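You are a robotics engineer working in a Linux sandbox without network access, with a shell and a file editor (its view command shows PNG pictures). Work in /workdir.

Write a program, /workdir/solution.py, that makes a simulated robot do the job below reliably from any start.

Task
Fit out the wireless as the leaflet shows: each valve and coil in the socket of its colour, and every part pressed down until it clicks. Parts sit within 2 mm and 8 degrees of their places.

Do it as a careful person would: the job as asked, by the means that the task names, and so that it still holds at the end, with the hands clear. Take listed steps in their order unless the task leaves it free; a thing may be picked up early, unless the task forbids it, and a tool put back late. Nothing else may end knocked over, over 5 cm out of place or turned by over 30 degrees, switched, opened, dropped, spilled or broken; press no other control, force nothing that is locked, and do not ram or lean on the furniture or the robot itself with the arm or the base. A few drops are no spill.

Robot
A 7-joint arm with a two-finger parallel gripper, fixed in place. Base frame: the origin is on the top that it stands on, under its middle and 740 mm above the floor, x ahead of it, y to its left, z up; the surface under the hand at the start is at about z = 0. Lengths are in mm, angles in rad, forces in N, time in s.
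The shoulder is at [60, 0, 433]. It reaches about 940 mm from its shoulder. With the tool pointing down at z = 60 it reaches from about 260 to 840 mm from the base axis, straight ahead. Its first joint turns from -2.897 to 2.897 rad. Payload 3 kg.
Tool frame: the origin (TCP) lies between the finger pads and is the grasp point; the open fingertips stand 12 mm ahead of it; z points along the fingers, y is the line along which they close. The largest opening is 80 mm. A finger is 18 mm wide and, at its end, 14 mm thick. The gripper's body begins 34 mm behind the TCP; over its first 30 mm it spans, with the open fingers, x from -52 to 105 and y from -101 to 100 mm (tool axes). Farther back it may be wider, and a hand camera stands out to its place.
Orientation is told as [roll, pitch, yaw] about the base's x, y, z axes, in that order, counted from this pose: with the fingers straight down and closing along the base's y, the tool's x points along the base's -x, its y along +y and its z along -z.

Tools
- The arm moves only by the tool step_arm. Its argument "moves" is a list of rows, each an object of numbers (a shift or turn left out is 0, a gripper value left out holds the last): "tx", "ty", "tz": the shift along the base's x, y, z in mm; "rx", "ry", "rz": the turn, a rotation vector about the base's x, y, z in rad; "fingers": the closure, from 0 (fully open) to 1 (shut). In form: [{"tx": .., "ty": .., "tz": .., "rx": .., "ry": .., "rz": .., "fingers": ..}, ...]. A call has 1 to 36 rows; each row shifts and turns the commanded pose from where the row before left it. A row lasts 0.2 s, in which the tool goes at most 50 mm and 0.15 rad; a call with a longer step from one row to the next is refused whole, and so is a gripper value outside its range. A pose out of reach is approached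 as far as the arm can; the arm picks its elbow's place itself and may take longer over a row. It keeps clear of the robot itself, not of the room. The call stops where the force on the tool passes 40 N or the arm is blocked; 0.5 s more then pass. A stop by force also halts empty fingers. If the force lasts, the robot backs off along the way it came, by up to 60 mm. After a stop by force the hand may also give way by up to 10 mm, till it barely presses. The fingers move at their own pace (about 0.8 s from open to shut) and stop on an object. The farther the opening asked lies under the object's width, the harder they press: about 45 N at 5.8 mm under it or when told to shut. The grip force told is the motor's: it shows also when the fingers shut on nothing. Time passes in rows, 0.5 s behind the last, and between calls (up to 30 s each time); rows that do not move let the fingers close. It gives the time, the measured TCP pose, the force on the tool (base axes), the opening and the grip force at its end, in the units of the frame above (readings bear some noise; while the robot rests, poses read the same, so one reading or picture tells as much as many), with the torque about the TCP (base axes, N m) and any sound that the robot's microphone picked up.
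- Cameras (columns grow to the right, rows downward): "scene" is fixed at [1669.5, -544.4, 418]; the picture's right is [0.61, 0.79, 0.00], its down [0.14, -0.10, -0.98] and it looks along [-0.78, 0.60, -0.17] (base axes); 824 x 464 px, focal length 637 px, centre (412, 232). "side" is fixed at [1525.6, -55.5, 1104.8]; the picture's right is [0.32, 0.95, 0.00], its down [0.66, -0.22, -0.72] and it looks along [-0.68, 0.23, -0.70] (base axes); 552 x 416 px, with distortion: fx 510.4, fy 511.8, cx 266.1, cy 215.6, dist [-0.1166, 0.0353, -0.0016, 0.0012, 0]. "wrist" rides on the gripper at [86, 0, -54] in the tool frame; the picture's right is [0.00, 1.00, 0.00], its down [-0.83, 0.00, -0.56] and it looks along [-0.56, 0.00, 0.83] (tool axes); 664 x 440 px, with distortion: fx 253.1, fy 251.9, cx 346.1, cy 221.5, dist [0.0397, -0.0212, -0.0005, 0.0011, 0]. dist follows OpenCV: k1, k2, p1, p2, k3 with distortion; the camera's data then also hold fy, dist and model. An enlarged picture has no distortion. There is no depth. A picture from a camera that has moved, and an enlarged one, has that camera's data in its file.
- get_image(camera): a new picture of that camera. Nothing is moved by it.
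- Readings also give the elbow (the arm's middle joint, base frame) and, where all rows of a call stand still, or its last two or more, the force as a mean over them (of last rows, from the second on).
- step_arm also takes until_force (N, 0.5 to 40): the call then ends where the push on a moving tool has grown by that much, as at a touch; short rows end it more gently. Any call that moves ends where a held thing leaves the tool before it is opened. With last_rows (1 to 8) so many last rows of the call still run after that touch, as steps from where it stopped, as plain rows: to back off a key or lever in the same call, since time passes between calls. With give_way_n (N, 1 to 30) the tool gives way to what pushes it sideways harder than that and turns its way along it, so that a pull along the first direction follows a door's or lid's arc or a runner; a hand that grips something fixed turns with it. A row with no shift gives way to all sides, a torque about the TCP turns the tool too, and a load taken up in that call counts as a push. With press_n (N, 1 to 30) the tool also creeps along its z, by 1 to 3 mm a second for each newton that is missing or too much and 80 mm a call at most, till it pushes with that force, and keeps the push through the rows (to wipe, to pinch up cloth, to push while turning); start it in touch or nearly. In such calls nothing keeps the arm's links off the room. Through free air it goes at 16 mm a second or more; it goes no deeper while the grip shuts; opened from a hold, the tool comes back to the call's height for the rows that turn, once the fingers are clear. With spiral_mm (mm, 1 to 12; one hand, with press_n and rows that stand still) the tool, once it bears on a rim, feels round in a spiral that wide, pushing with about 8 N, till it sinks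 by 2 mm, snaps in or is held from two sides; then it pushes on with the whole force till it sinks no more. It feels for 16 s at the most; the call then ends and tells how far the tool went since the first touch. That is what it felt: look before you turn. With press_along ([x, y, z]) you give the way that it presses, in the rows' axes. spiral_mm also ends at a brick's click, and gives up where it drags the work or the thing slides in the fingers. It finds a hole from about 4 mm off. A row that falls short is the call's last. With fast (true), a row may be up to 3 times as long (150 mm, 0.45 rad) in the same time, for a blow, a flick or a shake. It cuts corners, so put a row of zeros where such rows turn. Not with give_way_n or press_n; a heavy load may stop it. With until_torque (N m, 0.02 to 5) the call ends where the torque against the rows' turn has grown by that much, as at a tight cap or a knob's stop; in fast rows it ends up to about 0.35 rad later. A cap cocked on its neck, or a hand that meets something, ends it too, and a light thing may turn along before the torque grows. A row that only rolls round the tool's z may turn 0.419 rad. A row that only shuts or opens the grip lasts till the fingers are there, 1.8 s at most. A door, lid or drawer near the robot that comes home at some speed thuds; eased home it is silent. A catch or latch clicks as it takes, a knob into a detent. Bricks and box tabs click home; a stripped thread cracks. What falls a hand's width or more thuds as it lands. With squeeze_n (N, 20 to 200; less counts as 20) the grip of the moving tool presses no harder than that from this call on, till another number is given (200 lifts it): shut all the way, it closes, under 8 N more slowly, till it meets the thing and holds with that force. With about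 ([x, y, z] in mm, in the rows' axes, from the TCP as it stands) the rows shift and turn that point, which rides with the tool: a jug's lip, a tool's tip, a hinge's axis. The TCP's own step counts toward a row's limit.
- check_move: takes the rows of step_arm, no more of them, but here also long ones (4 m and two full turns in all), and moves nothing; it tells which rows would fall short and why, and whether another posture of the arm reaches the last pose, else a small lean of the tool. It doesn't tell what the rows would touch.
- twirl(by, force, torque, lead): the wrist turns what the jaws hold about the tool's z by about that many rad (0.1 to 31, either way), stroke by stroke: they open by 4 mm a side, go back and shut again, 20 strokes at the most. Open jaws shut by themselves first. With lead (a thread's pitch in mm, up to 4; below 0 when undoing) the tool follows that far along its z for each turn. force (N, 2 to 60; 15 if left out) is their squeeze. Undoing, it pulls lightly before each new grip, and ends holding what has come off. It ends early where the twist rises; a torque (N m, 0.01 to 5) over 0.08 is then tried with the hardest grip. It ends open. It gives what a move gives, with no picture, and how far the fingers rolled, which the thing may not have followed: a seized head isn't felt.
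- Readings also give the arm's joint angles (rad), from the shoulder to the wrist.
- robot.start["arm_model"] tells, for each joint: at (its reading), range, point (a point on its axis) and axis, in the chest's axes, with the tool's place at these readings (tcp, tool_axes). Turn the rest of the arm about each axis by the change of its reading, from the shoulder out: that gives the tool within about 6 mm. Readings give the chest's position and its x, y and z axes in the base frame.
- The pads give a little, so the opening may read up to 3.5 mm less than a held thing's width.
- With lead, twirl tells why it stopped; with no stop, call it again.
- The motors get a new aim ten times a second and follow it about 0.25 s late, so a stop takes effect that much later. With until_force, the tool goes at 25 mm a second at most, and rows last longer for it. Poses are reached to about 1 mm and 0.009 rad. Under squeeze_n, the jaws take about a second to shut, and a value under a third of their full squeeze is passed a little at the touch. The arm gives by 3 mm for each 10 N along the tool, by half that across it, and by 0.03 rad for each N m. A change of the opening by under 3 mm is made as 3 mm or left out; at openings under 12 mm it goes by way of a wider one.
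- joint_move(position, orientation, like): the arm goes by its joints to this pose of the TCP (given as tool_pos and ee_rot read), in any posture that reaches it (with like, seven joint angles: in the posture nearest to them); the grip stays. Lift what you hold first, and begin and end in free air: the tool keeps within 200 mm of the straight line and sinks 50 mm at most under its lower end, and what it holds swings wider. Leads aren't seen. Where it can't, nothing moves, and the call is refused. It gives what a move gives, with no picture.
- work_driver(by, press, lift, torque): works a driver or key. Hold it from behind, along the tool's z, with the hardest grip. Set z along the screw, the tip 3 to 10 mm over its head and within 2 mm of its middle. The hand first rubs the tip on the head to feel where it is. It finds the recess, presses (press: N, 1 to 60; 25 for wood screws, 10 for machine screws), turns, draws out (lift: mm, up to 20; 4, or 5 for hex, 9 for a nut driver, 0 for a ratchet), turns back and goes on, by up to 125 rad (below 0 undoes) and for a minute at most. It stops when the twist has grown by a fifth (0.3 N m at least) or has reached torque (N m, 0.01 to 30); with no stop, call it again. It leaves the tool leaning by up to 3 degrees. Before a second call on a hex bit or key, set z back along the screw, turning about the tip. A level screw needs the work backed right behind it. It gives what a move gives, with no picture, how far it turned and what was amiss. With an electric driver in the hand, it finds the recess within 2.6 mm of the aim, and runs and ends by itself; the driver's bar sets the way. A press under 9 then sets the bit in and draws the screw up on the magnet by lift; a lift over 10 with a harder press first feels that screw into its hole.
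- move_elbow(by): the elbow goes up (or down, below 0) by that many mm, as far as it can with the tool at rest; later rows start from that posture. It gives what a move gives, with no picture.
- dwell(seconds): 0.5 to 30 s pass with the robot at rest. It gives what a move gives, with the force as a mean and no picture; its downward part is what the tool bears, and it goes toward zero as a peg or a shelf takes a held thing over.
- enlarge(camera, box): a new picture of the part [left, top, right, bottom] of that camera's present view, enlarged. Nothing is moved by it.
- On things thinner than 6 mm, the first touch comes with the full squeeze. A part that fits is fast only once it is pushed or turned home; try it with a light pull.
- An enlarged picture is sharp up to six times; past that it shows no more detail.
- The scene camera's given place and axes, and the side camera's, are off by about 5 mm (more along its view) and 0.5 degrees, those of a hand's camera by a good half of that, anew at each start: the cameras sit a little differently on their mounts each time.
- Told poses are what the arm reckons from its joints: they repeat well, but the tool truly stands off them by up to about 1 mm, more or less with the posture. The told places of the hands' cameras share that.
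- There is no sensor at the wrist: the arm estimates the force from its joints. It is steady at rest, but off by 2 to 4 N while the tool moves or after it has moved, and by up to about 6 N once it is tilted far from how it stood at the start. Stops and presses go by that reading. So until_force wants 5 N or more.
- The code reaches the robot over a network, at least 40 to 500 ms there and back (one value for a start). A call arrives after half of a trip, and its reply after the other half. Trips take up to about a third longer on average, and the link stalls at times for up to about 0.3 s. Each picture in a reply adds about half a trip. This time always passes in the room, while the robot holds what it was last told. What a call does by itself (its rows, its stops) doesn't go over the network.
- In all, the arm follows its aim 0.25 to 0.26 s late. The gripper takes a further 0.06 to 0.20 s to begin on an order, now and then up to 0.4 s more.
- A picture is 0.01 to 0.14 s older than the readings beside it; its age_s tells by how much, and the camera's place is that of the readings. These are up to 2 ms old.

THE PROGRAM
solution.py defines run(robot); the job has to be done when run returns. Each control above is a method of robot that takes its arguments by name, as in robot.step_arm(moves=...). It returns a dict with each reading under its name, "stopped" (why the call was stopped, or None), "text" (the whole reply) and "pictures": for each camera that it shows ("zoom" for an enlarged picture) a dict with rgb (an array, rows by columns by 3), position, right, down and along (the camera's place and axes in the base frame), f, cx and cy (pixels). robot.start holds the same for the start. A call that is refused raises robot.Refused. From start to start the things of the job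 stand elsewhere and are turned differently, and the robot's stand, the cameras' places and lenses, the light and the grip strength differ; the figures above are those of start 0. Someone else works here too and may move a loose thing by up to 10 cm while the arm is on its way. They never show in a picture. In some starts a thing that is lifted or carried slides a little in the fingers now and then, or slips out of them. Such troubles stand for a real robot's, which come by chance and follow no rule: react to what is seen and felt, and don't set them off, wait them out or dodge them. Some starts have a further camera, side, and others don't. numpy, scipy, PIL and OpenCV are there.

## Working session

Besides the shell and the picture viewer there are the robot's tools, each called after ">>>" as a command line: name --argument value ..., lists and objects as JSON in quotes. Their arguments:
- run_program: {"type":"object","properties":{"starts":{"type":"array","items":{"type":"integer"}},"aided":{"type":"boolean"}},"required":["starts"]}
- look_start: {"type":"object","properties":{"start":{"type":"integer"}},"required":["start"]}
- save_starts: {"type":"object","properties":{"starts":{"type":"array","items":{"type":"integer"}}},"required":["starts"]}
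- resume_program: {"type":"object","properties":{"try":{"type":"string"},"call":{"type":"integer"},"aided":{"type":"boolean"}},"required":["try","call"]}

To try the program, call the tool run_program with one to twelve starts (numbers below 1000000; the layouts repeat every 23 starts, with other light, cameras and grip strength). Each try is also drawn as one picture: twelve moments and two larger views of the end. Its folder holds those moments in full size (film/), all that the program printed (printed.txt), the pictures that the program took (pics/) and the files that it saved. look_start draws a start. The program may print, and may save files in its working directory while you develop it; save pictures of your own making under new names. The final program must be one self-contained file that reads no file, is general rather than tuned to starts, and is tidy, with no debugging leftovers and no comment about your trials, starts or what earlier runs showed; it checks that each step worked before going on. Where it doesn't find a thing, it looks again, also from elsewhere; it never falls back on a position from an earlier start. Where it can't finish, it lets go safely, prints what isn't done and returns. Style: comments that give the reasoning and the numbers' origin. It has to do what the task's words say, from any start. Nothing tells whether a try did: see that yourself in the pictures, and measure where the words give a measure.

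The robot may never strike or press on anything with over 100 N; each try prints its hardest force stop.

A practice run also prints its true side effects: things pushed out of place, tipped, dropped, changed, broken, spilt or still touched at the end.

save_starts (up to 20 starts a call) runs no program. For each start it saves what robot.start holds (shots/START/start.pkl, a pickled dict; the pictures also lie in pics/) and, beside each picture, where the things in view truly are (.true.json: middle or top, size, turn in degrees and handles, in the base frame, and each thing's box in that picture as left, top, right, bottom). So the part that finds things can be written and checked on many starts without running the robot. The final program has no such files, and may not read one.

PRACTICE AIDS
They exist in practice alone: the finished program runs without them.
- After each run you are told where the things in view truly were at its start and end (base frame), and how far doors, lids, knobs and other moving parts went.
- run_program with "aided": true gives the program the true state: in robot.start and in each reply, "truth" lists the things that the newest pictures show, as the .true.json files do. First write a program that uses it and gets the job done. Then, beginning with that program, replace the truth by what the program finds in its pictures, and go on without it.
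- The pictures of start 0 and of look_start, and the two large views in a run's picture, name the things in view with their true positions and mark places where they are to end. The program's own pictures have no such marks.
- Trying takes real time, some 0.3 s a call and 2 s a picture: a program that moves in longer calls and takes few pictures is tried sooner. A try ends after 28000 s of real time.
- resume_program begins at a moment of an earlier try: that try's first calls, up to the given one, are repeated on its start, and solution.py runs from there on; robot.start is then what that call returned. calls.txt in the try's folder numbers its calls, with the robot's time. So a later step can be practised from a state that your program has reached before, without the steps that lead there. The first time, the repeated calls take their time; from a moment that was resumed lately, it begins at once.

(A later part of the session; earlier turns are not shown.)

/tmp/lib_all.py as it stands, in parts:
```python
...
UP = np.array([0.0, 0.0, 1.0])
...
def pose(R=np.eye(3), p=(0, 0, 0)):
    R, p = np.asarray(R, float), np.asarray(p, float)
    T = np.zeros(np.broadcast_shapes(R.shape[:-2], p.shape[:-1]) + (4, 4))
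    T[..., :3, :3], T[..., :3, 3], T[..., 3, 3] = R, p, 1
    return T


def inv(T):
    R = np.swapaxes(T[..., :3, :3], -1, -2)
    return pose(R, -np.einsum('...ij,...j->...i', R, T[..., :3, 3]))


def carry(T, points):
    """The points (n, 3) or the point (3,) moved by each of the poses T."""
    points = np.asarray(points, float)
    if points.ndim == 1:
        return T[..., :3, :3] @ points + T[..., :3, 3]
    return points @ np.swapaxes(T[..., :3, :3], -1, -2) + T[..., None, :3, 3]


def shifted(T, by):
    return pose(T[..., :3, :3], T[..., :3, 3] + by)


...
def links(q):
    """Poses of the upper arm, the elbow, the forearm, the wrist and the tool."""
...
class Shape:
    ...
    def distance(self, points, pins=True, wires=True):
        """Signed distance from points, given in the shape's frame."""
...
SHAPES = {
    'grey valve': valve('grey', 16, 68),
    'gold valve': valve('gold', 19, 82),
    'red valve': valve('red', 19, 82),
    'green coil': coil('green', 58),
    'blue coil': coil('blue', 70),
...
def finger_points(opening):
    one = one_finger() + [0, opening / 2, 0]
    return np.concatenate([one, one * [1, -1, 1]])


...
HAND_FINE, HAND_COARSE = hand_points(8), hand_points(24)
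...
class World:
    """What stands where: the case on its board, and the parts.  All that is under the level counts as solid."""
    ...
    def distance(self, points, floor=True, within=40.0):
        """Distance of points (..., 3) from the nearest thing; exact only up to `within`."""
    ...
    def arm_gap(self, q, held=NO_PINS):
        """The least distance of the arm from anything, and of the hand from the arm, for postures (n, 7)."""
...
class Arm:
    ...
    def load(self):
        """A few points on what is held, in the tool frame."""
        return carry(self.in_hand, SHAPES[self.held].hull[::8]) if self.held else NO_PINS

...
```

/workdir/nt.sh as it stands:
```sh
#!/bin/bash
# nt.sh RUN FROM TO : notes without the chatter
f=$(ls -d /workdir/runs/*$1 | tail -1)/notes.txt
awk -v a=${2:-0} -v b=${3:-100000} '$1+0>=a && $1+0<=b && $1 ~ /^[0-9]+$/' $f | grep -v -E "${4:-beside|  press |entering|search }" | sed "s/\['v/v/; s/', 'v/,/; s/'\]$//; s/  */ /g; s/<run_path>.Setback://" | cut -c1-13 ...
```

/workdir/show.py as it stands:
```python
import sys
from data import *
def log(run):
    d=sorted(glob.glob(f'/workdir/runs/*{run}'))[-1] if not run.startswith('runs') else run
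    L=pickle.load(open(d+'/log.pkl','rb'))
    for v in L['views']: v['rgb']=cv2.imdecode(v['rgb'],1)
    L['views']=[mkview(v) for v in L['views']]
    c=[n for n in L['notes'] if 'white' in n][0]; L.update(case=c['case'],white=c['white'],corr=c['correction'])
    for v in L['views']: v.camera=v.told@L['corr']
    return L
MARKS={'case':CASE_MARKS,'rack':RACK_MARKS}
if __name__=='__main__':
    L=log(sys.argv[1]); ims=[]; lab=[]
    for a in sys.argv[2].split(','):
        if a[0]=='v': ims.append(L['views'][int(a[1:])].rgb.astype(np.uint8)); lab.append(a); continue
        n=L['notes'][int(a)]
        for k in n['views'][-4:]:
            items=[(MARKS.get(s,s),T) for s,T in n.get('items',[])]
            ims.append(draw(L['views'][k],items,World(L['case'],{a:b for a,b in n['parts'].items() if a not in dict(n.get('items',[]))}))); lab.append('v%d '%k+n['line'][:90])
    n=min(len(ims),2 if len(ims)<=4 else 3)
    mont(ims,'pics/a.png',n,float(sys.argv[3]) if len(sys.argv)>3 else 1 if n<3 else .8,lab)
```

>>> run_program --starts '[8,11,15,16,17,18]' --aided true

```text
start 8: the program ran to its end; ended at 1319 s after 463 calls; force stops 0; side effects: wl can on the floor; picture: runs/019_start8/film.png
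truly, at the start (base frame, mm): grey radio valve middle [341.0, -70.0, 26.0], turned 129.0 degrees; gold radio valve middle [402.0, 53.0, 29.0], turned 138.0 degrees; red radio valve middle [603.0, 273.0, 52.0], turned -34.0 degrees; green tuning coil middle [574.0, 33.0, 21.0], turned -100.0 degrees; blue tuning coil middle [568.0, 225.0, 29.0], turned 127.0 degrees; frame aerial middle [640.0, 347.0, 28.0], turned -177.0 degrees; screening can middle [276.0, -25.0, 36.0], turned 46.0 degrees; tuning knob middle [260.0, 139.0, 24.0], turned -101.0 degrees; wireless case middle [428.0, 251.0, 46.0], turned 45.0 degrees; beige work board middle [474.0, 205.0, 12.0], turned 45.0 degrees; wireless leaflet middle [548.0, 654.0, 133.0], turned 45.0 degrees
truly, at the end (base frame, mm): grey radio valve middle [332.0, 209.0, 109.0], turned 134.0 degrees; gold radio valve middle [402.0, 53.0, 29.0], turned 138.0 degrees; red radio valve middle [437.0, 19.0, 60.0], turned 4.0 degrees; green tuning coil middle [574.0, 32.0, 21.0], turned -100.0 degrees; blue tuning coil middle [598.0, 248.0, 29.0], turned 126.0 degrees; frame aerial middle [640.0, 347.0, 28.0], turned -177.0 degrees; screening can middle [-739.0, -1109.0, -714.0], turned -130.0 degrees; tuning knob middle [260.0, 139.0, 24.0], turned -101.0 degrees; wireless case middle [428.0, 251.0, 46.0], turned 45.0 degrees; beige work board middle [474.0, 205.0, 12.0], turned 45.0 degrees; wireless leaflet middle [548.0, 654.0, 133.0], turned 45.0 degrees
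Setback: the can is not where it was
Setback: the can is not where it was
Setback: the can is not where it was
Setback: the can is not where it was
Setback: the can is not where it was
Setback: the can is not where it was
Setback: the can is not where it was
Setback: the can is not where it was
Setback: the can is not where it was
Not fitted: can, gold valve, red valve, aerial, green coil, blue coil, knob
"solution.py", line 2493, in work
    dev_setback()  #DEV
    ~~~~~~~~~~~^^
  File "solution.py", line 2542, in dev_setback
    raise RuntimeError('too many setbacks')
RuntimeError: too many setbacks

seated 1 setbacks 9 sim 1319 real 1734 cpu 396 views 195

start 11: the program ran to its end; ended at 1043 s after 573 calls; force stops 0; side effects: none; picture: runs/019_start11/film.png
truly, at the start (base frame, mm): grey radio valve middle [386.0, 435.0, 17.0], turned -56.0 degrees; gold radio valve middle [383.0, 568.0, 22.0], turned 30.0 degrees; red radio valve middle [295.0, 640.0, 60.0], turned 90.0 degrees; green tuning coil middle [247.0, 478.0, 29.0], turned -146.0 degrees; blue tuning coil middle [274.0, 745.0, 29.0], turned 163.0 degrees; frame aerial middle [210.0, 725.0, 86.0], turned 90.0 degrees; screening can middle [211.0, 271.0, 36.0], turned -139.0 degrees; tuning knob middle [111.0, 278.0, 24.0], turned 23.0 degrees; wireless case middle [125.0, 480.0, 46.0], turned 90.0 degrees; beige work board middle [190.0, 480.0, 12.0], turned 90.0 degrees; wireless leaflet middle [-75.0, 850.0, 133.0], turned 90.0 degrees
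truly, at the end (base frame, mm): grey radio valve middle [87.0, 383.0, 109.0], turned 180.0 degrees; gold radio valve middle [88.0, 452.0, 116.0], turned 0.0 degrees; red radio valve middle [88.0, 518.0, 116.0], turned 180.0 degrees; green tuning coil middle [165.0, 382.0, 104.0], turned -91.0 degrees; blue tuning coil middle [165.0, 452.0, 110.0], turned 89.0 degrees; frame aerial middle [88.0, 585.0, 142.0], turned 89.0 degrees; screening can middle [87.0, 382.0, 115.0], turned 0.0 degrees; tuning knob middle [166.0, 550.0, 82.0], turned -42.0 degrees; wireless case middle [126.0, 480.0, 46.0], turned 90.0 degrees; beige work board middle [190.0, 480.0, 12.0], turned 90.0 degrees
Setback: the knob stands off its seat
Setback: something holds down the knob
Setback: something holds down the knob
Setback: something holds down the knob
Setback: something holds down the knob
Setback: something holds down the knob
All parts are seated and have clicked.
seated 8 setbacks 6 sim 1043 real 1710 cpu 158 views 141

start 15: the program ran to its end; ended at 380 s after 192 calls; force stops 0; side effects: none; picture: runs/019_start15/film.png
truly, at the start (base frame, mm): grey radio valve middle [254.0, 261.0, 26.0], turned -91.0 degrees; gold radio valve middle [287.0, 623.0, 29.0], turned 178.0 degrees; red radio valve middle [246.0, 714.0, 29.0], turned 102.0 degrees; green tuning coil middle [331.0, 509.0, 19.0], turned -49.0 degrees; blue tuning coil middle [415.0, 485.0, 19.0], turned 47.0 degrees; frame aerial middle [186.0, 783.0, 18.0], turned -131.0 degrees; screening can middle [177.0, 274.0, 36.0], turned -167.0 degrees; tuning knob middle [45.0, 245.0, 24.0], turned 90.0 degrees; beige work board middle [140.0, 480.0, 12.0], turned 90.0 degrees; wireless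 case middle [75.0, 480.0, 46.0], turned 90.0 degrees
truly, at the end (base frame, mm): grey radio valve middle [70.0, 179.0, 26.0], turned 79.0 degrees; gold radio valve middle [287.0, 623.0, 29.0], turned 178.0 degrees; red radio valve middle [246.0, 714.0, 29.0], turned 102.0 degrees; green tuning coil middle [331.0, 509.0, 19.0], turned -49.0 degrees; blue tuning coil middle [415.0, 485.0, 19.0], turned 47.0 degrees; frame aerial middle [186.0, 783.0, 18.0], turned -131.0 degrees; screening can middle [426.0, 305.0, 26.0], turned -60.0 degrees; tuning knob middle [452.0, 130.0, 14.0], turned -40.0 degrees; wireless case middle [75.0, 480.0, 46.0], turned 90.0 degrees; beige work board middle [140.0, 480.0, 12.0], turned 90.0 degrees
Setback: the grey valve left the fingers
Setback: attempt to get argmax of an empty sequence
Setback: attempt to get argmax of an empty sequence
Setback: attempt to get argmax of an empty sequence
Setback: attempt to get argmax of an empty sequence
Setback: attempt to get argmax of an empty sequence
Setback: attempt to get argmax of an empty sequence
Setback: attempt to get argmax of an empty sequence
Setback: attempt to get argmax of an empty sequence
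Not fitted: grey valve, can, gold valve, red valve, aerial, green coil, blue coil, knob
"solution.py", line 2493, in work
    dev_setback()  #DEV
    ~~~~~~~~~~~^^
  File "solution.py", line 2542, in dev_setback
    raise RuntimeError('too many setbacks')
RuntimeError: too many setbacks

seated 0 setbacks 9 sim 380 real 625 cpu 114 views 60

start 16: the program ran to its end; ended at 825 s after 492 calls; force stops 0; side effects: none; picture: runs/019_start16/film.png
truly, at the start (base frame, mm): grey radio valve middle [403.0, 315.0, 17.0], turned 142.0 degrees; gold radio valve middle [447.0, 346.0, 22.0], turned 131.0 degrees; red radio valve middle [287.0, 74.0, 29.0], turned 29.0 degrees; green tuning coil middle [351.0, 198.0, 29.0], turned -50.0 degrees; blue tuning coil middle [602.0, 399.0, 29.0], turned 131.0 degrees; frame aerial middle [296.0, -57.0, 20.0], turned 30.0 degrees; screening can middle [717.0, 308.0, 36.0], turned -27.0 degrees; tuning knob middle [749.0, 248.0, 24.0], turned -135.0 degrees; wireless leaflet middle [442.0, -300.0, 133.0], turned -135.0 degrees; wireless case middle [562.0, 103.0, 46.0], turned -135.0 degrees; beige work board middle [516.0, 149.0, 12.0], turned -135.0 degrees
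truly, at the end (base frame, mm): grey radio valve middle [658.0, 145.0, 109.0], turned -45.0 degrees; gold radio valve middle [609.0, 96.0, 116.0], turned 136.0 degrees; red radio valve middle [562.0, 48.0, 116.0], turned 134.0 degrees; green tuning coil middle [603.0, 200.0, 104.0], turned -135.0 degrees; blue tuning coil middle [554.0, 151.0, 110.0], turned -135.0 degrees; frame aerial middle [515.0, 2.0, 142.0], turned 45.0 degrees; screening can middle [658.0, 145.0, 115.0], turned -83.0 degrees; tuning knob middle [484.0, 82.0, 82.0], turned -127.0 degrees; wireless case middle [562.0, 103.0, 46.0], turned -135.0 degrees; beige work board middle [516.0, 149.0, 12.0], turned -135.0 degrees
Setback: the can is not where it was
All parts are seated and have clicked.
seated 8 setbacks 1 sim 825 real 1312 cpu 168 views 125

start 17: the program ran to its end; ended at 836 s after 432 calls; force stops 0; side effects: none; picture: runs/019_start17/film.png
truly, at the start (base frame, mm): grey radio valve middle [386.0, 66.0, 50.0], turned -102.0 degrees; gold radio valve middle [418.0, 9.0, 19.0], turned -37.0 degrees; red radio valve middle [691.0, 111.0, 29.0], turned 170.0 degrees; green tuning coil middle [229.0, 54.0, 29.0], turned 108.0 degrees; blue tuning coil middle [606.0, 12.0, 21.0], turned -63.0 degrees; frame aerial middle [780.0, 162.0, 18.0], turned 143.0 degrees; screening can middle [248.0, 165.0, 36.0], turned 82.0 degrees; tuning knob middle [245.0, 305.0, 24.0], turned 0.0 degrees
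truly, at the end (base frame, mm): grey radio valve middle [383.0, 314.0, 109.0], turned -90.0 degrees; gold radio valve middle [453.0, 313.0, 116.0], turned 1.0 degrees; red radio valve middle [519.0, 313.0, 116.0], turned -90.0 degrees; green tuning coil middle [382.0, 235.0, 104.0], turned -180.0 degrees; blue tuning coil middle [452.0, 235.0, 110.0], turned 1.0 degrees; frame aerial middle [585.0, 313.0, 142.0], turned -180.0 degrees; screening can middle [382.0, 313.0, 115.0], turned -41.0 degrees; tuning knob middle [550.0, 235.0, 82.0], turned -174.0 degrees; wireless case middle [480.0, 275.0, 46.0], turned 0.0 degrees; beige work board middle [480.0, 210.0, 12.0], turned 0.0 degrees
Setback: the knob is not where it was
Setback: the knob is not where it was
All parts are seated and have clicked.
seated 8 setbacks 2 sim 836 real 1347 cpu 134 views 122

start 18: the program ran to its end; ended at 629 s after 385 calls; force stops 1, the hardest at 40 N; side effects: none; picture: runs/019_start18/film.png
truly, at the start (base frame, mm): grey radio valve middle [516.0, -102.0, 16.0], turned -177.0 degrees; gold radio valve middle [551.0, 74.0, 29.0], turned 138.0 degrees; red radio valve middle [633.0, 274.0, 29.0], turned 64.0 degrees; green tuning coil middle [358.0, -69.0, 29.0], turned -148.0 degrees; blue tuning coil middle [709.0, 237.0, 29.0], turned -57.0 degrees; frame aerial middle [654.0, 373.0, 22.0], turned -128.0 degrees; screening can middle [273.0, 32.0, 36.0], turned -157.0 degrees; tuning knob middle [267.0, -70.0, 24.0], turned -140.0 degrees; beige work board middle [438.0, 170.0, 12.0], turned 45.0 degrees; wireless case middle [392.0, 216.0, 46.0], turned 45.0 degrees
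truly, at the end (base frame, mm): grey radio valve middle [297.0, 173.0, 109.0], turned 135.0 degrees; gold radio valve middle [347.0, 223.0, 116.0], turned -44.0 degrees; red radio valve middle [392.0, 270.0, 116.0], turned 135.0 degrees; green tuning coil middle [352.0, 118.0, 104.0], turned 46.0 degrees; blue tuning coil middle [401.0, 168.0, 110.0], turned 45.0 degrees; frame aerial middle [440.0, 317.0, 142.0], turned -135.0 degrees; screening can middle [296.0, 173.0, 115.0], turned 77.0 degrees; tuning knob middle [470.0, 237.0, 82.0], turned 156.0 degrees; wireless case middle [393.0, 216.0, 46.0], turned 45.0 degrees; beige work board middle [438.0, 170.0, 12.0], turned 45.0 degrees
All parts are seated and have clicked.
seated 8 setbacks 0 sim 629 real 1107 cpu 116 views 99
```

```bash
cd /workdir; ./nt.sh 019_start8 36 110 "beside|  spin|  press|entering|seat costs|at grip"
```

```text
38 t183 push blue coil [ 19.96 -44.97 32.03] [45.52 -6.66 0. ] 
39 t209 pushed 46.24 [ 0.4 -0.5 0.4] 
40 t211 == next grey valve [] 
41 t226 inspect grey valve 1.88 33.89 0.56 3.96 v21,22
47 t226 grip grey valve 11.77 h45 a60 t120 32.00 
48 t238 before grey valve 38.00 0.56 2.47 17.75 [ 0.33 -0.57 0.47] 0.84 v23
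50 t243 gripped 30.40 32.00 [ 0.6 -0.2 0.2] 43.80 
52 t246 held grey valve 0.41 True 1.81 h44 a59 t124 v24,25
55 t259 held grey valve 0.52 True 1.55 h45 a61 t120 v26,27
56 t259 sight 0.41 [ 0.38 -0.48 0.34] v28
58 t270 touched [-0.41 -0.19 4.31] [-0.2 -0.3 -4.8] 
59 t270 in grey valve (0, 0, 0) [-0.37 -0.26] False 
64 t274 pressed grey valve True [-0.25 -0.03 0.15] [ 2.9 1.4 -0.2] 
65 t278 check grey valve 0.53 2.32 1.77 [ 0.41 -0.62 0.26] v29
66 t278 == next can [] 
67 t296 inspect can -0.30 48.22 0.17 99.07 v30,31
68 t296 !! SETBACK  the can is not where it was 
69 t316 search can 0.47 62.96 0.07 v34,35
70 t358 search can 0.53 115.03 0.11 v40,41
71 t388 search can 1.99 27.38 0.02 v44,45
72 t388 == next can [] 
73 t403 escape None [ 1.4 0.48 -0.39 2.32 0.31 0.96 -1.79] [ 1.5 0.52 0.14 2.36 -0.64 1.1 1.13] 
74 t406 swing None [ 1.44 0.42 -0.43 2.34 0.29 1. -1.77] [ 1.5 0.52 0.14 2.36 -0.64 1.1 1.13] 
75 t416 inspect can 0.79 64.17 0.04 115.13 v46,47
76 t416 !! SETBACK  the can is not where it was 
77 t440 search can 1.06 35.54 0.26 v50,51
78 t440 == next can [] 
79 t456 inspect can 0.25 60.50 0.16 85.26 v52,53
80 t456 !! SETBACK  the can is not where it was 
81 t478 search can 1.11 44.47 0.09 v56,57
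82 t513 search can 0.52 51.59 0.06 v62,63
83 t540 search can 0.59 57.95 0.10 v66,67
84 t579 search can 0.96 50.76 0.00 v72,73
85 t604 search can 0.57 52.92 0.11 v76,77
86 t637 search can 0.50 91.87 0.10 v82,83
87 t666 search can 0.89 41.79 0.21 v86,87
88 t666 == next can [] 
89 t679 inspect can -0.11 77.86 0.13 24.94 v88,89
90 t679 !! SETBACK  the can is not where it was 
91 t696 search can 2.13 30.50 0.06 v92,93
92 t696 == next can [] 
93 t714 inspect can 0.18 55.08 0.19 106.46 v94,95
94 t714 !! SETBACK  the can is not where it was 
95 t732 search can 0.52 43.74 0.14 v98,99
96 t762 search can 0.97 49.15 0.00 v104,105
97 t790 search can 1.17 35.34 0.13 v108,109
98 t790 == next can [] 
99 t804 inspect can 0.07 63.75 0.10 121.23 v110,111
100 t804 !! SETBACK  the can is not where it was 
101 t828 search can 1.02 40.47 0.13 v114,115
102 t863 search can 0.73 60.21 0.02 v120,121
103 t887 search can 0.78 51.20 0.16 v124,125
104 t928 search can 0.87 90.85 0.15 v130,131
105 t957 search can 0.91 26.68 0.01 v134,135
106 t989 search can 0.56 83.93 0.06 v139,140
107 t1014 search can 1.03 37.28 0.09 v143,144
108 t1044 search can 1.08 66.27 0.17 v149,150
109 t1044 == next can [] 
110 t1063 inspect can 1.65 59.36 0.21 116.81 v151,152
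```

```bash
cd /workdir; ./nt.sh 019_start15 0 110 "beside|  spin|  press|entering|seat costs|at grip" | head -60
```

```text
0 t17 case [ 75.8 480.15 0.01] 24 
1 t36 search red valve 2.18 49.85 0.41 v7,8
2 t36 search blue coil 2.27 75.92 0.42 v7,8
3 t36 search green coil 2.06 86.69 0.42 v7,8
4 t36 search gold valve 1.90 78.26 0.48 v7,8
5 t36 search can 2.61 180.45 0.52 v7,8
6 t36 search grey valve 2.22 73.13 0.43 v7,8
7 t36 search knob 1.85 29.36 0.54 v7,8
8 t36 search aerial 1.95 52.49 0.41 v7,8
9 t36 == next grey valve ['knob'] 
10 t76 inspect knob 1.59 38.33 0.68 0.61 v9,10
12 t76 grip knob 5.50 h25 a-20 t-170 27.26 
13 t82 before knob 47.26 0.57 1.36 17.20 [ 0.36 -0.29 0. ] 0.55 v11
15 t87 gripped 25.70 27.26 [0.5 1.2 0.9] 38.90 
16 t91 held knob 0.66 False 0.81 h26 a-19 t-170 v12,13
18 t91 park knob [-125. -235. 0.] [0. 0. 1.] 
19 t100 held knob 0.46 False 5.83 h22 a-29 t-170 v14,15
21 t102 park knob [-350. -310. 0.] [0. 0. 1.] 
22 t109 held knob 0.49 False 0.10 h22 a-29 t-170 v16,17
23 t115 == next grey valve [] 
24 t126 inspect grey valve 1.90 34.63 0.57 0.39 v18,19
28 t126 grip grey valve 15.25 h42 a-80 t-90 32.00 
29 t131 escape None [ 0.68 0.83 -0.38 2.08 0.98 1.59 0.81] [-0.08 0.57 0.7 2.72 -2.46 0.39 -3.29] 
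30 t133 swing None [ 0.71 0.72 -0.42 2.15 0.95 1.62 0.85] [-0.08 0.57 0.7 2.72 -2.46 0.39 -3.29] 
31 t148 before grey valve 38.00 0.67 2.14 11.98 [ 0.74 0.42 -0.06] 1.20 v20
33 t152 gripped 30.50 32.00 [0.3 0.6 0.3] 39.20 
34 t156 held grey valve 0.69 False 0.88 h41 a-79 t-90 v21,22
36 t156 park grey valve [-160. -105. 24.] [0. 0. 1.] 
37 t170 held grey valve 0.62 False 1.23 h40 a-80 t-90 v23,24
38 t170 sight 0.61 [0.52 0.21 0.83] v25
40 t178 touched [-1.42 0.14 -1.06] [ 0.8 -0.5 -0.3] 
41 t178 in grey valve (0, 0, 0) [ 1.43 -0.08] False 
42 t182 == next grey valve [] 
43 t189 inspect grey valve 1.41 30.23 0.56 0.73 v26,27
45 t189 grip grey valve 0.58 h38 a35 t10 32.00 
46 t202 before grey valve 52.00 0.57 1.96 16.32 [ 0.31 1. -0.01] 1.49 v28
48 t207 gripped 31.20 32.00 [0.3 0.5 0.4] 38.50 
50 t209 held grey valve 0.64 True 1.58 h37 a35 t5 v29,30
52 t214 stopped stopped in row 17: the held thing left the tool; the commanded pose is now the measured one travel come 
53 t215 !! SETBACK <run_path>.Dropped: the grey valve left the fingers 
54 t230 search grey valve 1.43 10.64 0.43 v33,34
55 t230 == next grey valve [] 
56 t245 inspect grey valve -0.18 1.58 0.91 134.03 v35,36
63 t264 inspect can 2.25 72.60 0.58 1.54 v37,38
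64 t264 grip can 4.50 h42 a70 t70 51.00 
65 t274 before can 57.00 0.59 2.32 34.24 [-0.12 -1.11 0.19] 1.18 v39
67 t279 gripped 49.80 51.00 [1.9 0.5 0.4] 38.20 
68 t283 held can 0.50 False 0.75 h41 a70 t70 v40,41
70 t283 park can [-198.25 -244.73 25.43] [0.87 0.5 0. ] 
71 t294 held can 0.44 False 2.79 h39 a69 t70 v42,43
72 t300 == next grey valve [] 
73 t312 !! SETBACK ValueError: attempt to get argmax of an empty sequence 
74 t313 == next grey valve [] 
75 t321 !! SETBACK ValueError: attempt to get argmax of an empty sequence 
76 t323 == next grey valve [] 
77 t330 !! SETBACK ValueError: attempt to get argmax of an empty sequence 
78 t331 == next grey valve [] 
79 t338 !! SETBACK ValueError: attempt to get argmax of an empty sequence 
80 t339 == next grey valve [] 
81 t346 !! SETBACK ValueError: attempt to get argmax of an empty sequence 
```

```bash
cd /workdir; ./nt.sh 019_start8 0 40 "zzz|search"; cat > trk.py <<'EOF'
# trk.py RUN key from to : true positions in board frame per view
from show import *
L=log(sys.argv[1]); B=inv(World(L['case']).board); last=None
for v in L['views'][int(sys.argv[3]):int(sys.argv[4])]:
    t=[t for t in v.truth or [] if sys.argv[2] in t['name']]
    if t:
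        p=carry(B,np.array(t[0]['centre'])).round()
        if last is None or np.abs(p-last).max()>1.5: print('v%d'%v.index,p,t[0].get('tilt'),t[0].get('turn'))
        last=p
EOF
python trk.py 019_start8 can 0 60; python trk.py 019_start15 "grey" 0 60
```

```text
0 t17 case [428.23 251.19 -1.04] 24 
9 t41 == next grey valve ['blue coil'] 
10 t82 inspect blue coil 1.85 40.69 0.55 0.29 v9,10
11 t82 spin blue coil -2 19.93 all -2 19.93 
12 t82 beside red valve 2.25 31.50 0.43 1.06 v9,10
13 t82 beside gold valve 1.55 13.22 0.59 0.43 v9,10
14 t82 beside aerial 2.05 16.49 0.40 0.58 v9,10
15 t110 inspect red valve 2.39 38.73 0.50 0.72 v11,12
16 t110 spin red valve -12 3.93 all -12 3.93 
17 t110 beside blue coil 1.91 44.59 0.54 0.24 v11,12
18 t110 beside aerial 1.50 44.16 0.45 0.36 v11,12
19 t110 grip red valve 0.63 h57 a40 t130 38.00 
20 t137 before red valve 58.00 0.46 2.45 21.42 [-0.79 -0.45 0.01] 1.52 v13
21 t141 at grip [-0.9 0.48 0.49] [-0. 0. 0.] [ 0. 0.8 -0.6] 
22 t143 gripped 36.80 38.00 [-0.2 0.6 -1.1] 43.80 
23 t146 spin red valve 13 15.99 all 13 15.99 
24 t146 held red valve 0.48 True 2.16 h57 a40 t92 v14,15
25 t146 seat costs 0.31 
26 t146 park red valve [-160. -105. 24.] [0. 0. 1.] 
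27 t155 spin red valve -1 15.83 all 0 31.99 
28 t155 held red valve 0.48 True 1.24 h57 a41 t93 v16,17
29 t155 sight 0.32 [0.44 0.71 0.6 ] v18
30 t162 entering [-0.35 0.17 11.62] [-0.06 -0.02 -0.12] 
31 t164 touched [ 1.18 -0.01 -0.89] [-0.7 -1.6 -1. ] 
32 t164 in red valve (0, 0, 0) [-1.17 0.15] False 
33 t168 == next grey valve ['blue coil'] 
34 t183 inspect blue coil 2.15 44.42 0.62 1.47 v19,20
35 t183 spin blue coil -2 16.51 all -1 28.75 
36 t183 beside green coil 2.19 21.96 0.51 0.94 v19,20
37 t183 beside aerial 1.30 29.90 0.48 0.89 v19,20
38 t183 push blue coil [ 19.96 -44.97 32.03] [45.52 -6.66 0. ] 
39 t209 pushed 46.24 [ 0.4 -0.5 0.4] 
40 t211 == next grey valve [] 
v0 [-303.  -23.   37.] 90 None
v24 [-1380.   -37.  -713.] 90 None
v25 [-1451.   -43.  -713.] 90 None
v26 [-1787.   -72.  -713.] 90 None
v0 [-219. -113.   26.] 90 None
v21 [-219. -112.   83.] 90 None
v23 [-160. -103.   78.] 1 None
v26 [-160. -104.   53.] 0 None
v29 [-160. -105.   94.] 1 None
v31 [-101.   66.  108.] 0 None
v44 [-136.   81.   86.] 88 None
v45 [-301.   71.   26.] 90 None
```

View /workdir/runs/019_start8/film.png

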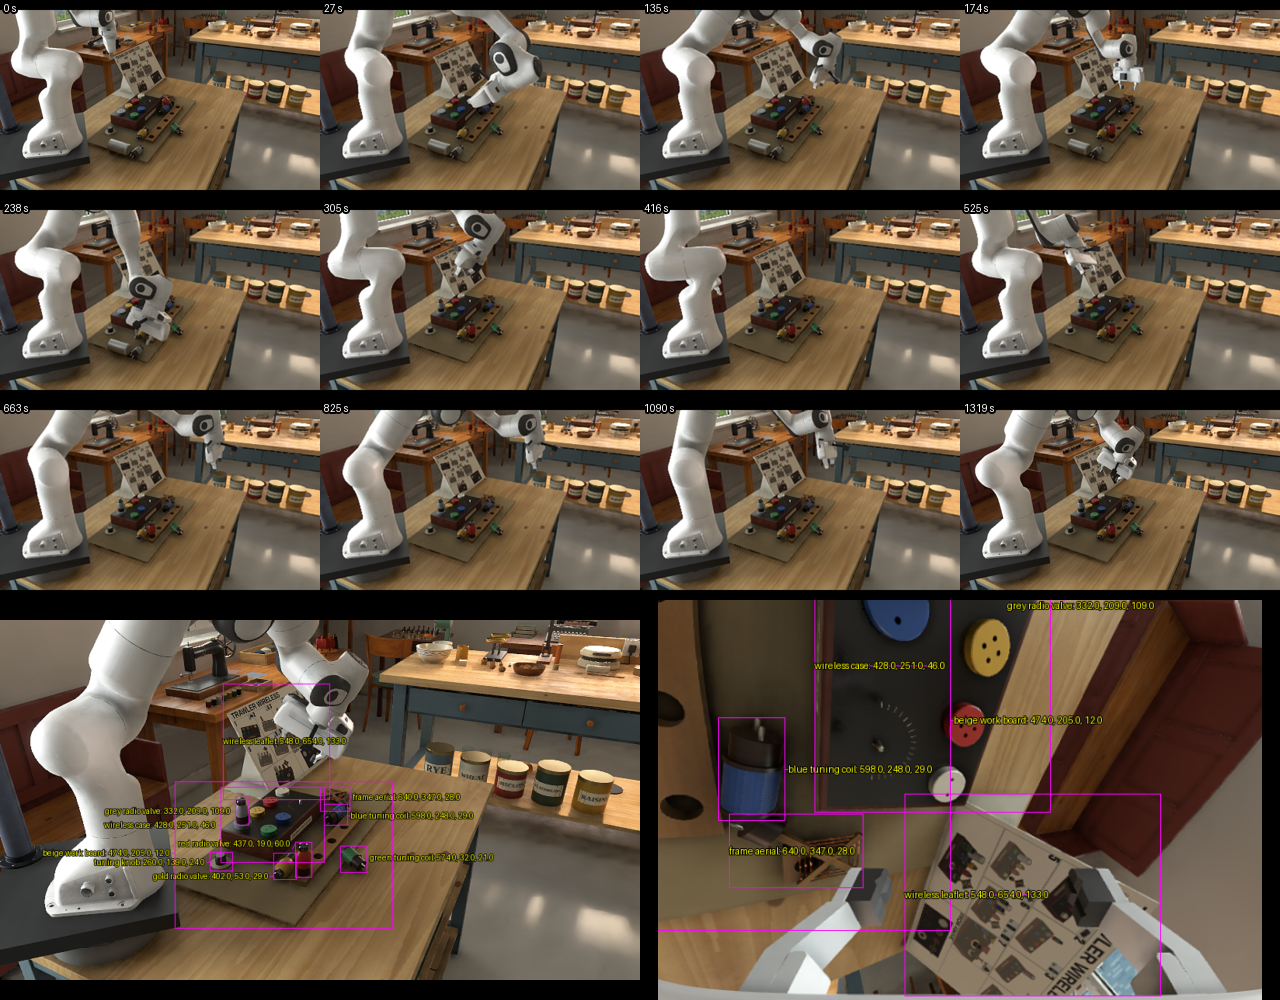

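```bash
cd /workdir; ./nt.sh 019_start8 41 52 "zzz"; cat > t30.py <<'EOF'
from show import *
np.set_printoptions(suppress=True,precision=2,linewidth=200)
L=log('019_start8'); B=inv(World(L['case']).board)
n=L['notes'][48]; P=n['parts']; C=P['can']
print('est can',carry(B@C,SHAPES['can'].middle),(B@C)[:3,2], carry(C,SHAPES['can'].middle))
print([t for t in L['views'][23].truth if 'can' in t['name']])
gt=pickle.load(open('gt.pkl','rb'))[8]['parts']['can']; print('gt',carry(B@gt,SHAPES['can'].middle),(B@gt)[:3,2])
T0=L['views'][23].tool; Tg=links(L['notes'][50]['q'])[-1]; T1=L['views'][24].tool
print(carry(B,T0[:3,3]),carry(B,Tg[:3,3]),carry(B,T1[:3,3]),(B@Tg)[:3,:3])
for nm,C in (('est',C),('gt',gt)):
  for a,b in ((T0,Tg),(Tg,shifted(Tg,25*UP)),(shifted(Tg,25*UP),T1)):
    out=[]
    for t in np.linspace(0,1,6):
        T=shifted(a,t*(b[:3,3]-a[:3,3])); pts=np.concatenate([HAND_FINE,finger_points(38)])
        d=SHAPES['can'].distance(carry(inv(C)@T,pts)); out.append(round(d.min(),1)); k=d.argmin()
    print(nm,out,pts[k])
print(World(pose(p=(5000,0,0)),{'can':gt},-500).arm_gap(L['notes'][50]['q'][None]))
EOF
python t30.py; python show.py 019_start8 v21,v22,v23,v24 0.9
```

```text
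41 t226 inspect grey valve 1.88 33.89 0.56 3.96 v21,22
42 t226 spin grey valve -5 25.85 all -5 25.85 
43 t226 beside red valve 1.51 35.11 0.50 1.99 v21,22
44 t226 beside green coil 2.26 20.43 0.52 1.07 v21,22
45 t226 beside gold valve 1.30 18.01 0.55 1.36 v21,22
46 t226 beside can 2.00 60.52 0.46 4.43 v21,22
47 t226 grip grey valve 11.77 h45 a60 t120 32.00 
48 t238 before grey valve 38.00 0.56 2.47 17.75 [ 0.33 -0.57 0.47] 0.84 v23
49 t242 at grip [-0.28 -0.26 0.84] [ 0. -0. -0.] [ 0.4 -0.4 0. ] 
50 t243 gripped 30.40 32.00 [ 0.6 -0.2 0.2] 43.80 
51 t246 spin grey valve -3 14.14 all 0 17.78 
52 t246 held grey valve 0.41 True 1.81 h44 a59 t124 v24,25
est can [-303.95  -19.8    34.12] [ 0.02 -1.    0.01] [273.11 -23.61  33.08]
[{'name': 'screening can', 'centre': [276.0, -25.0, 36.0], 'size': [51.0, 51.0, 93.0], 'yaw': 46.0, 'tilt': 90, 'foot_top_z': [3.0, 68.0]}]
gt [-302.88  -21.73   36.53] [ 0.01 -1.   -0.02]
[-251.24 -108.39   72.29] [-273.01 -103.19   32.34] [-272.11 -103.08   89.76] [[-0.87  0.11 -0.48]
 [ 0.03  0.99  0.17]
 [ 0.49  0.13 -0.86]]
est [np.float64(33.3), np.float64(25.5), np.float64(17.9), np.float64(11.0), np.float64(4.9), np.float64(2.8)] [ 9.  33.   9.5]
est [np.float64(2.8), np.float64(2.8), np.float64(2.9), np.float64(3.5), np.float64(5.0), np.float64(7.3)] [ 4.5 33.  12. ]
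est [np.float64(7.3), np.float64(11.1), np.float64(15.9), np.float64(20.9), np.float64(26.4), np.float64(32.1)] [ 4.5 33.  12. ]
gt [np.float64(31.4), np.float64(23.2), np.float64(15.8), np.float64(8.5), np.float64(2.7), np.float64(0.8)] [ 9.  33.   9.5]
gt [np.float64(0.8), np.float64(0.5), np.float64(0.5), np.float64(0.7), np.float64(2.8), np.float64(4.9)] [ 4.5 33.  12. ]
gt [np.float64(4.9), np.float64(8.9), np.float64(13.6), np.float64(19.0), np.float64(24.4), np.float64(30.1)] [ 0. 33. 12.]
[45.]
```

View /workdir/pics/a.png

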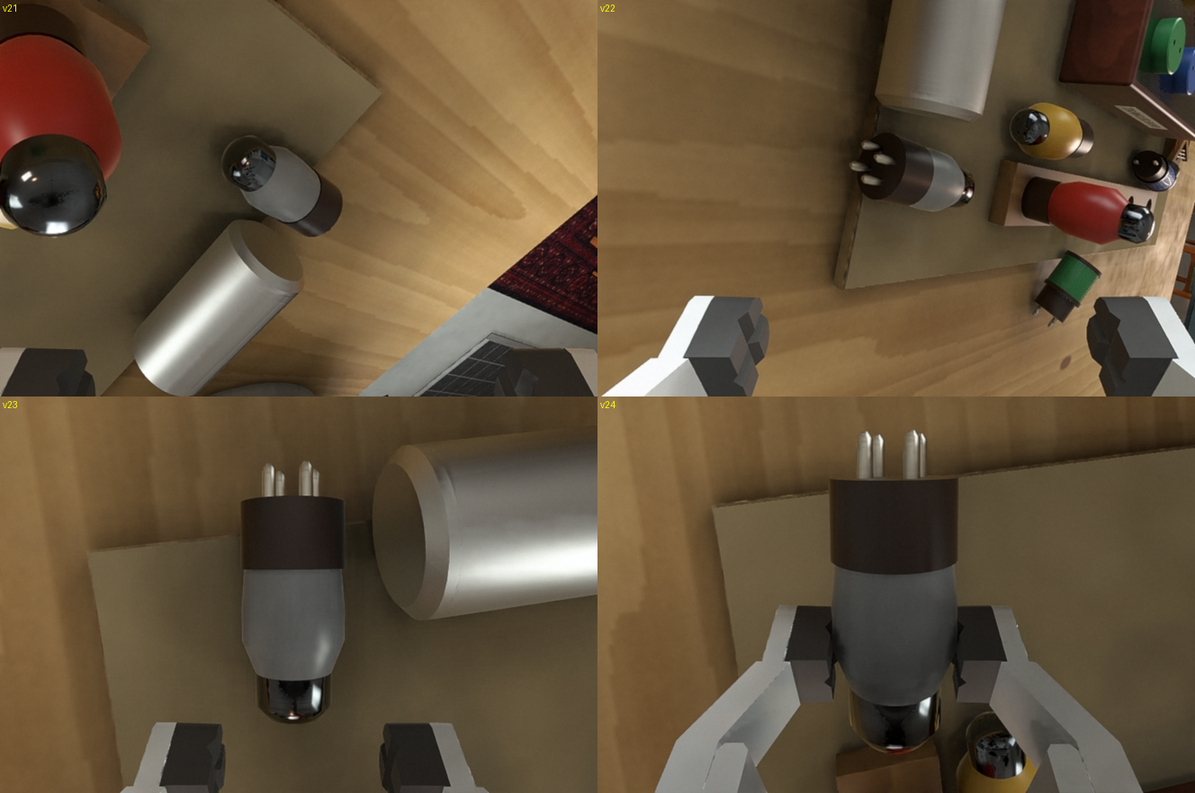

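```bash
cd /workdir; python show.py 019_start15 54,56 0.8; python - <<'EOF'
from show import *
np.set_printoptions(suppress=True,precision=2,linewidth=200)
L=log('019_start15'); B=inv(World(L['case']).board)
for k in (54,56):
    T=B@L['notes'][k]['items'][0][1]; print(carry(T,SHAPES['grey valve'].middle),T[:3,2])
EOF
```

```text
[  7.87 104.41  97.54] [-0.01 -0.74 -0.68]
[-25.59  61.01  33.95] [-0.25 -0.55  0.8 ]
```

View /workdir/pics/a.png

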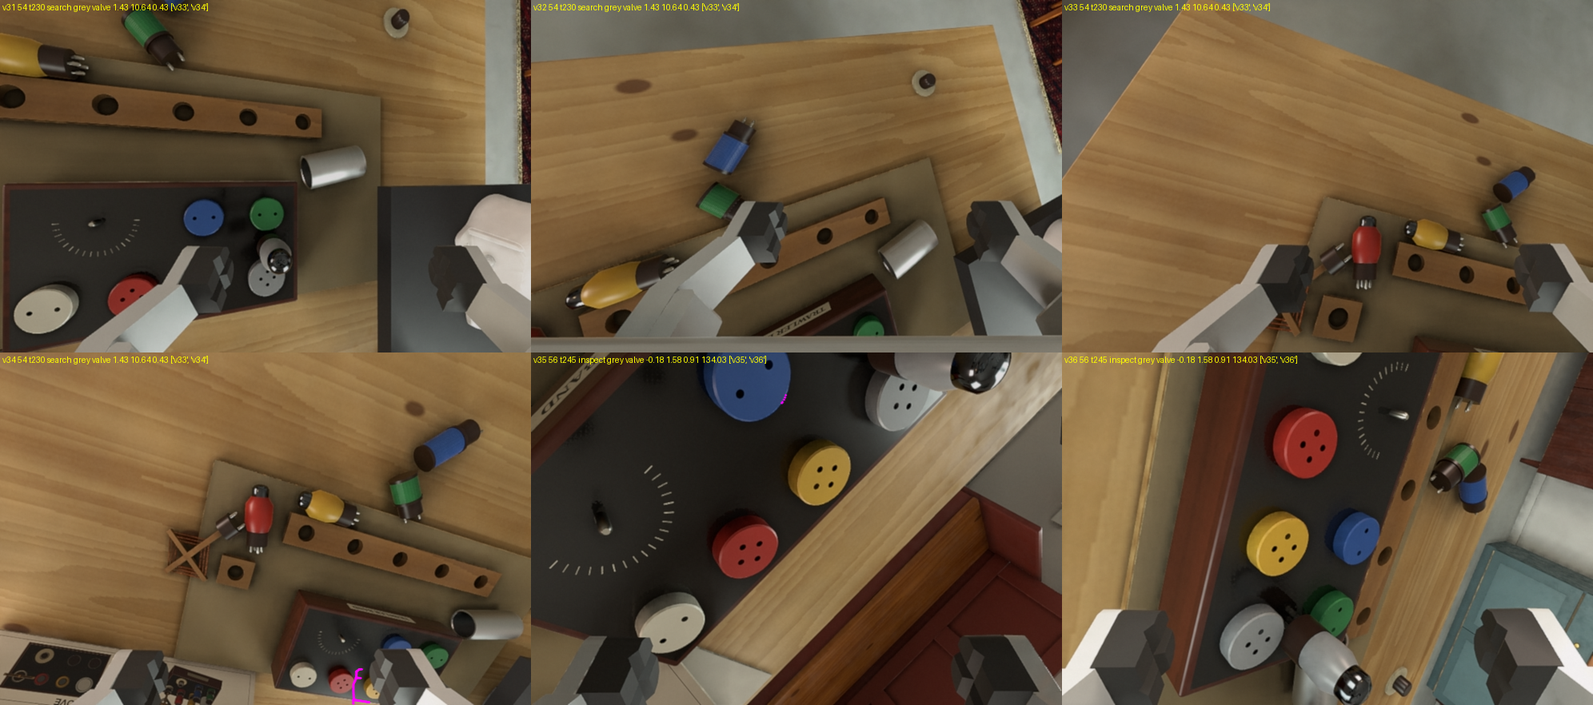

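```bash
cd /workdir; n=$(grep -n "stands off" runs/019_start11/notes.txt | head -1 | cut -d: -f1); ./nt.sh 019_start11 $((n-22)) 1000 "beside|  spin|entering|seat costs|at grip|escape|swing" | cut -c1-110| head -90
```

```text
220 t736 grip knob 0.77 h22 a10 t10 27.26 
221 t744 before knob 47.26 0.64 1.96 18.62 [ 0.27 0.3 -0.14] 0.43 v98
223 t750 gripped 25.20 27.26 [ 2.3 0.7 -0.6] 38.00 
224 t752 held knob 0.49 False 0.99 h22 a11 t10 v99,100
226 t763 held knob 0.71 False 1.13 h22 a11 t10 v101,102
227 t763 sight 0.41 [ 0.06 0.31 -0.13] v103
229 t772 touched [ 0.12 0.6 13.94] [0.2 0.2 1.7] 
230 t773 held knob 0.68 False 1.74 h22 a10 t10 v104,105
232 t779 touched [ 1. -0.44 1.36] [ 0.5 -2.3 4.5] 
233 t779 in knob (1.3, 0, 0) [0.67 0.89] False 
234 t780 press [0.15 0.11 1.36] [ 1.2 -4.8 9.9] False 
235 t781 press [0.15 0.11 1.26] [-0.2 -6.6 15.4] False 
236 t782 press [0.15 0.11 1.16] [ 0.5 -7. 19.9] False 
237 t783 press [0.25 0.11 0.36] [ 1. -9.6 23.5] True 
238 t784 pressed knob True [ 1.16 -0.36 0.36] [ 2.4 -5.9 8.6] 
239 t788 check knob 0.70 1.39 18.60 [0.3 0.58 0.61] v106
240 t802 check knob 0.33 2.04 43.46 [ 0.11 -0.4 4.38] v107,108
241 t802 !! SETBACK  the knob stands off its seat 
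242 t805 == next knob [] 
243 t814 inspect knob 1.73 38.49 0.72 3.09 v109,110
244 t814 grip knob 0.67 h22 a20 t10 27.26 
245 t824 before knob 47.26 0.71 1.39 16.80 [-0.15 0.85 -0.98] 1.33 v111
247 t830 gripped 25.20 27.26 [ 0.9 -2.4 2. ] 37.10 
248 t835 !! SETBACK  something holds down the knob 
249 t837 == next knob [] 
250 t845 inspect knob 1.44 38.20 0.74 0.91 v112,113
251 t845 grip knob 4.12 h23 a55 t-10 27.26 
252 t852 before knob 47.26 0.55 2.21 3.52 [-0.29 -0.64 -1.39] 1.57 v114
254 t858 gripped 26.00 27.26 [1.6 2.4 2.7] 37.90 
255 t864 !! SETBACK  something holds down the knob 
256 t865 == next knob [] 
257 t874 inspect knob 1.07 38.23 0.72 1.13 v115,116
258 t874 grip knob 5.85 h25 a-20 t-170 27.26 
259 t882 before knob 47.26 0.77 2.13 20.83 [-0.77 0.07 -0.43] 1.14 v117
261 t888 gripped 24.80 27.26 [ 1.2 -1. 2.2] 37.60 
262 t893 !! SETBACK  something holds down the knob 
263 t894 == next knob [] 
264 t904 inspect knob 1.76 38.27 0.72 1.59 v118,119
265 t904 grip knob 7.91 h25 a10 t-60 27.26 
266 t914 before knob 47.26 0.76 0.75 18.73 [-0.58 0.68 -1.07] 1.46 v120
268 t919 gripped 25.60 27.26 [ 0.3 -0.4 0.7] 38.10 
269 t925 !! SETBACK  something holds down the knob 
270 t927 == next knob [] 
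271 t935 inspect knob 1.04 38.24 0.71 0.85 v121,122
272 t935 grip knob 8.06 h23 a55 t30 27.26 
273 t941 before knob 47.26 0.55 2.30 3.89 [ 0.06 -0.78 -1.16] 1.40 v123
275 t947 gripped 26.00 27.26 [-1.5 -0.3 2.6] 38.60 
276 t953 !! SETBACK  something holds down the knob 
277 t954 == next knob [] 
278 t963 inspect knob 1.32 38.06 0.72 2.60 v124,125
279 t963 grip knob 12.05 h25 a10 t10 27.26 
280 t971 before knob 47.26 0.73 1.38 18.70 [-0.53 0.33 -0.56] 0.90 v126
282 t976 gripped 24.80 27.26 [ 2.4 -0.9 1.6] 37.80 
283 t980 held knob 0.69 False 0.99 h25 a10 t10 v127,128
285 t984 held knob 0.71 False 1.14 h24 a10 t10 v129,130
286 t984 sight 0.45 [ 0.61 0.12 -0.05] v131
288 t991 touched [ 0.28 -0.44 12.73] [1.7 0.6 0. ] 
289 t992 held knob 0.69 False 1.80 h25 a9 t10 v132,133
291 t1000 touched [ 0.95 -0.33 12.67] [ 1.9 -2.6 2.1] 
292 t1001 held knob 0.69 False 1.33 h25 a9 t10 v134,135
294 t1011 touched [-0.03 0.31 13.89] [-0.4 0.7 1.8] 
295 t1012 held knob 0.69 False 1.37 h25 a9 t10 v136,137
297 t1020 touched [-0.17 -0.3 1.57] [-0.3 1.1 1.8] 
298 t1020 in knob (0, 1.2, 0) [0.3 1.38] False 
299 t1021 press [-0.23 0.21 1.37] [-0.2 -0.3 5.5] False 
300 t1022 press [-0.23 0.21 1.27] [-2. -1.1 10.6] False 
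301 t1023 press [-0.13 0.21 1.17] [-2.2 -3.3 15.3] False 
302 t1024 press [-0.43 -0.19 0.17] [-3.5 -4.4 20.1] True 
303 t1026 pressed knob True [-0.53 -0.39 0.17] [3.1 1.2 3.1] 
304 t1029 check knob 0.70 1.35 18.90 [1.24 0.16 0.59] v138
305 t1043 check knob 0.33 2.11 43.46 [ 0.35 -0.88 3.34] v139,140
306 t1043 check blue coil 0.20 1.46 39.13 [-0.47 -0.18 -0.29] v139,140
307 t1043 check green coil 0.22 0.82 39.10 [-0.03 -0.52 -1.59] v139,140
308 t1043 check aerial 0.20 1.84 41.99 [0.53 0.42 0.39] v139,140
309 t1043 check gold valve 0.32 0.08 34.98 [0.35 0.52 3.11] v139,140
310 t1043 check can 0.33 1.80 42.42 [-0.5 0.62 0.95] v139,140
311 t1043 check red valve 0.24 -0.12 35.12 [0.5 0.22 1.89] v139,140
```

```bash
cd /workdir; grep -B3 -A3 "SETBACK" runs/019_start16/notes.txt runs/019_start17/notes.txt | grep -v -E "spin" | cut -d: -f2- | sed 's/.*notes.txt-//' | cut -c1-140; grep -B6 -A4 "stopped" runs/019_start18/notes.txt | cut -c1-230
```

```text
64 t243 inspect can 2.26 77.34 0.52 11.88 ['v34', 'v35']
65 t243 grip can 1.08 h73 a50 t90 51.00 
66 t254 before can 71.00 0.42 2.90 36.85 [ 0.52 -1.46 -5.23] 5.45 ['v36']
67 t254 !! SETBACK <run_path>.Setback: the can is not where it was 
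68 t257 == next can [] 
69 t268 inspect can 2.25 77.06 0.54 0.43 ['v37', 'v38']
70 t268 grip can 3.15 h42 a70 t90 51.00 
--
68 t230   beside green coil 2.03 17.43 0.47 1.23 ['v30', 'v31']
69 t230   beside knob -0.11 15.02 0.12 2.09 ['v30', 'v31']
70 t230 !! SETBACK <run_path>.Setback: the knob is not where it was 
71 t251 search knob 1.76 49.02 0.17 ['v34', 'v35']
72 t251 == next gold valve [] 
73 t269 inspect gold valve 1.61 40.49 0.51 0.30 ['v36', 'v37']
75 t269   beside green coil 1.92 18.52 0.45 0.40 ['v36', 'v37']
76 t269   beside knob -0.18 19.86 0.08 0.62 ['v36', 'v37']
77 t269 !! SETBACK <run_path>.Setback: the knob is not where it was 
78 t296 search knob 2.78 25.18 0.70 ['v40', 'v41']
79 t296 == next gold valve ['knob'] 
80 t311 inspect knob 1.89 36.71 0.68 47.60 ['v42', 'v43']
28 t124   press [-0.08  0.05  3.88] [ 0.7 -0.6  4.1] False 
29 t124 pressed grey valve False [0.48 0.27 3.9 ] [ 0.  -1.2  8. ] 
30 t141   press [ 0.5  0.4 -0.2] [-1.1  0.2  3.4] False 
31 t142   press [ 0.7  0.5 -0.3] [0.2 0.9 9.3] False 
32 t142   press [ 0.6  0.2 -0.5] [-0.1  1.7 15.4] False 
33 t143   press [ 0.5  0.3 -2.6] [ 1.   1.2 15. ] False 
34 t144   stopped stopped in row 1: the force on the tool passed its limit at 40 N (the readings are from after the stop); the commanded pose is now the measured one lean_on press 
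35 t144   press [-0.1 -0.5 -3.6] [-0.6  0.3 -3.1] True 
36 t145   press [ 0.2  0.4 -4. ] [-3.   0.4  0. ] True 
37 t146   press [ 0.8  0.2 -4.2] [-2.4  0.1  5.5] True 
38 t149 check grey valve 0.67 0.49 12.12 [ 0.34 -0.01 -0.18] ['v17']
```

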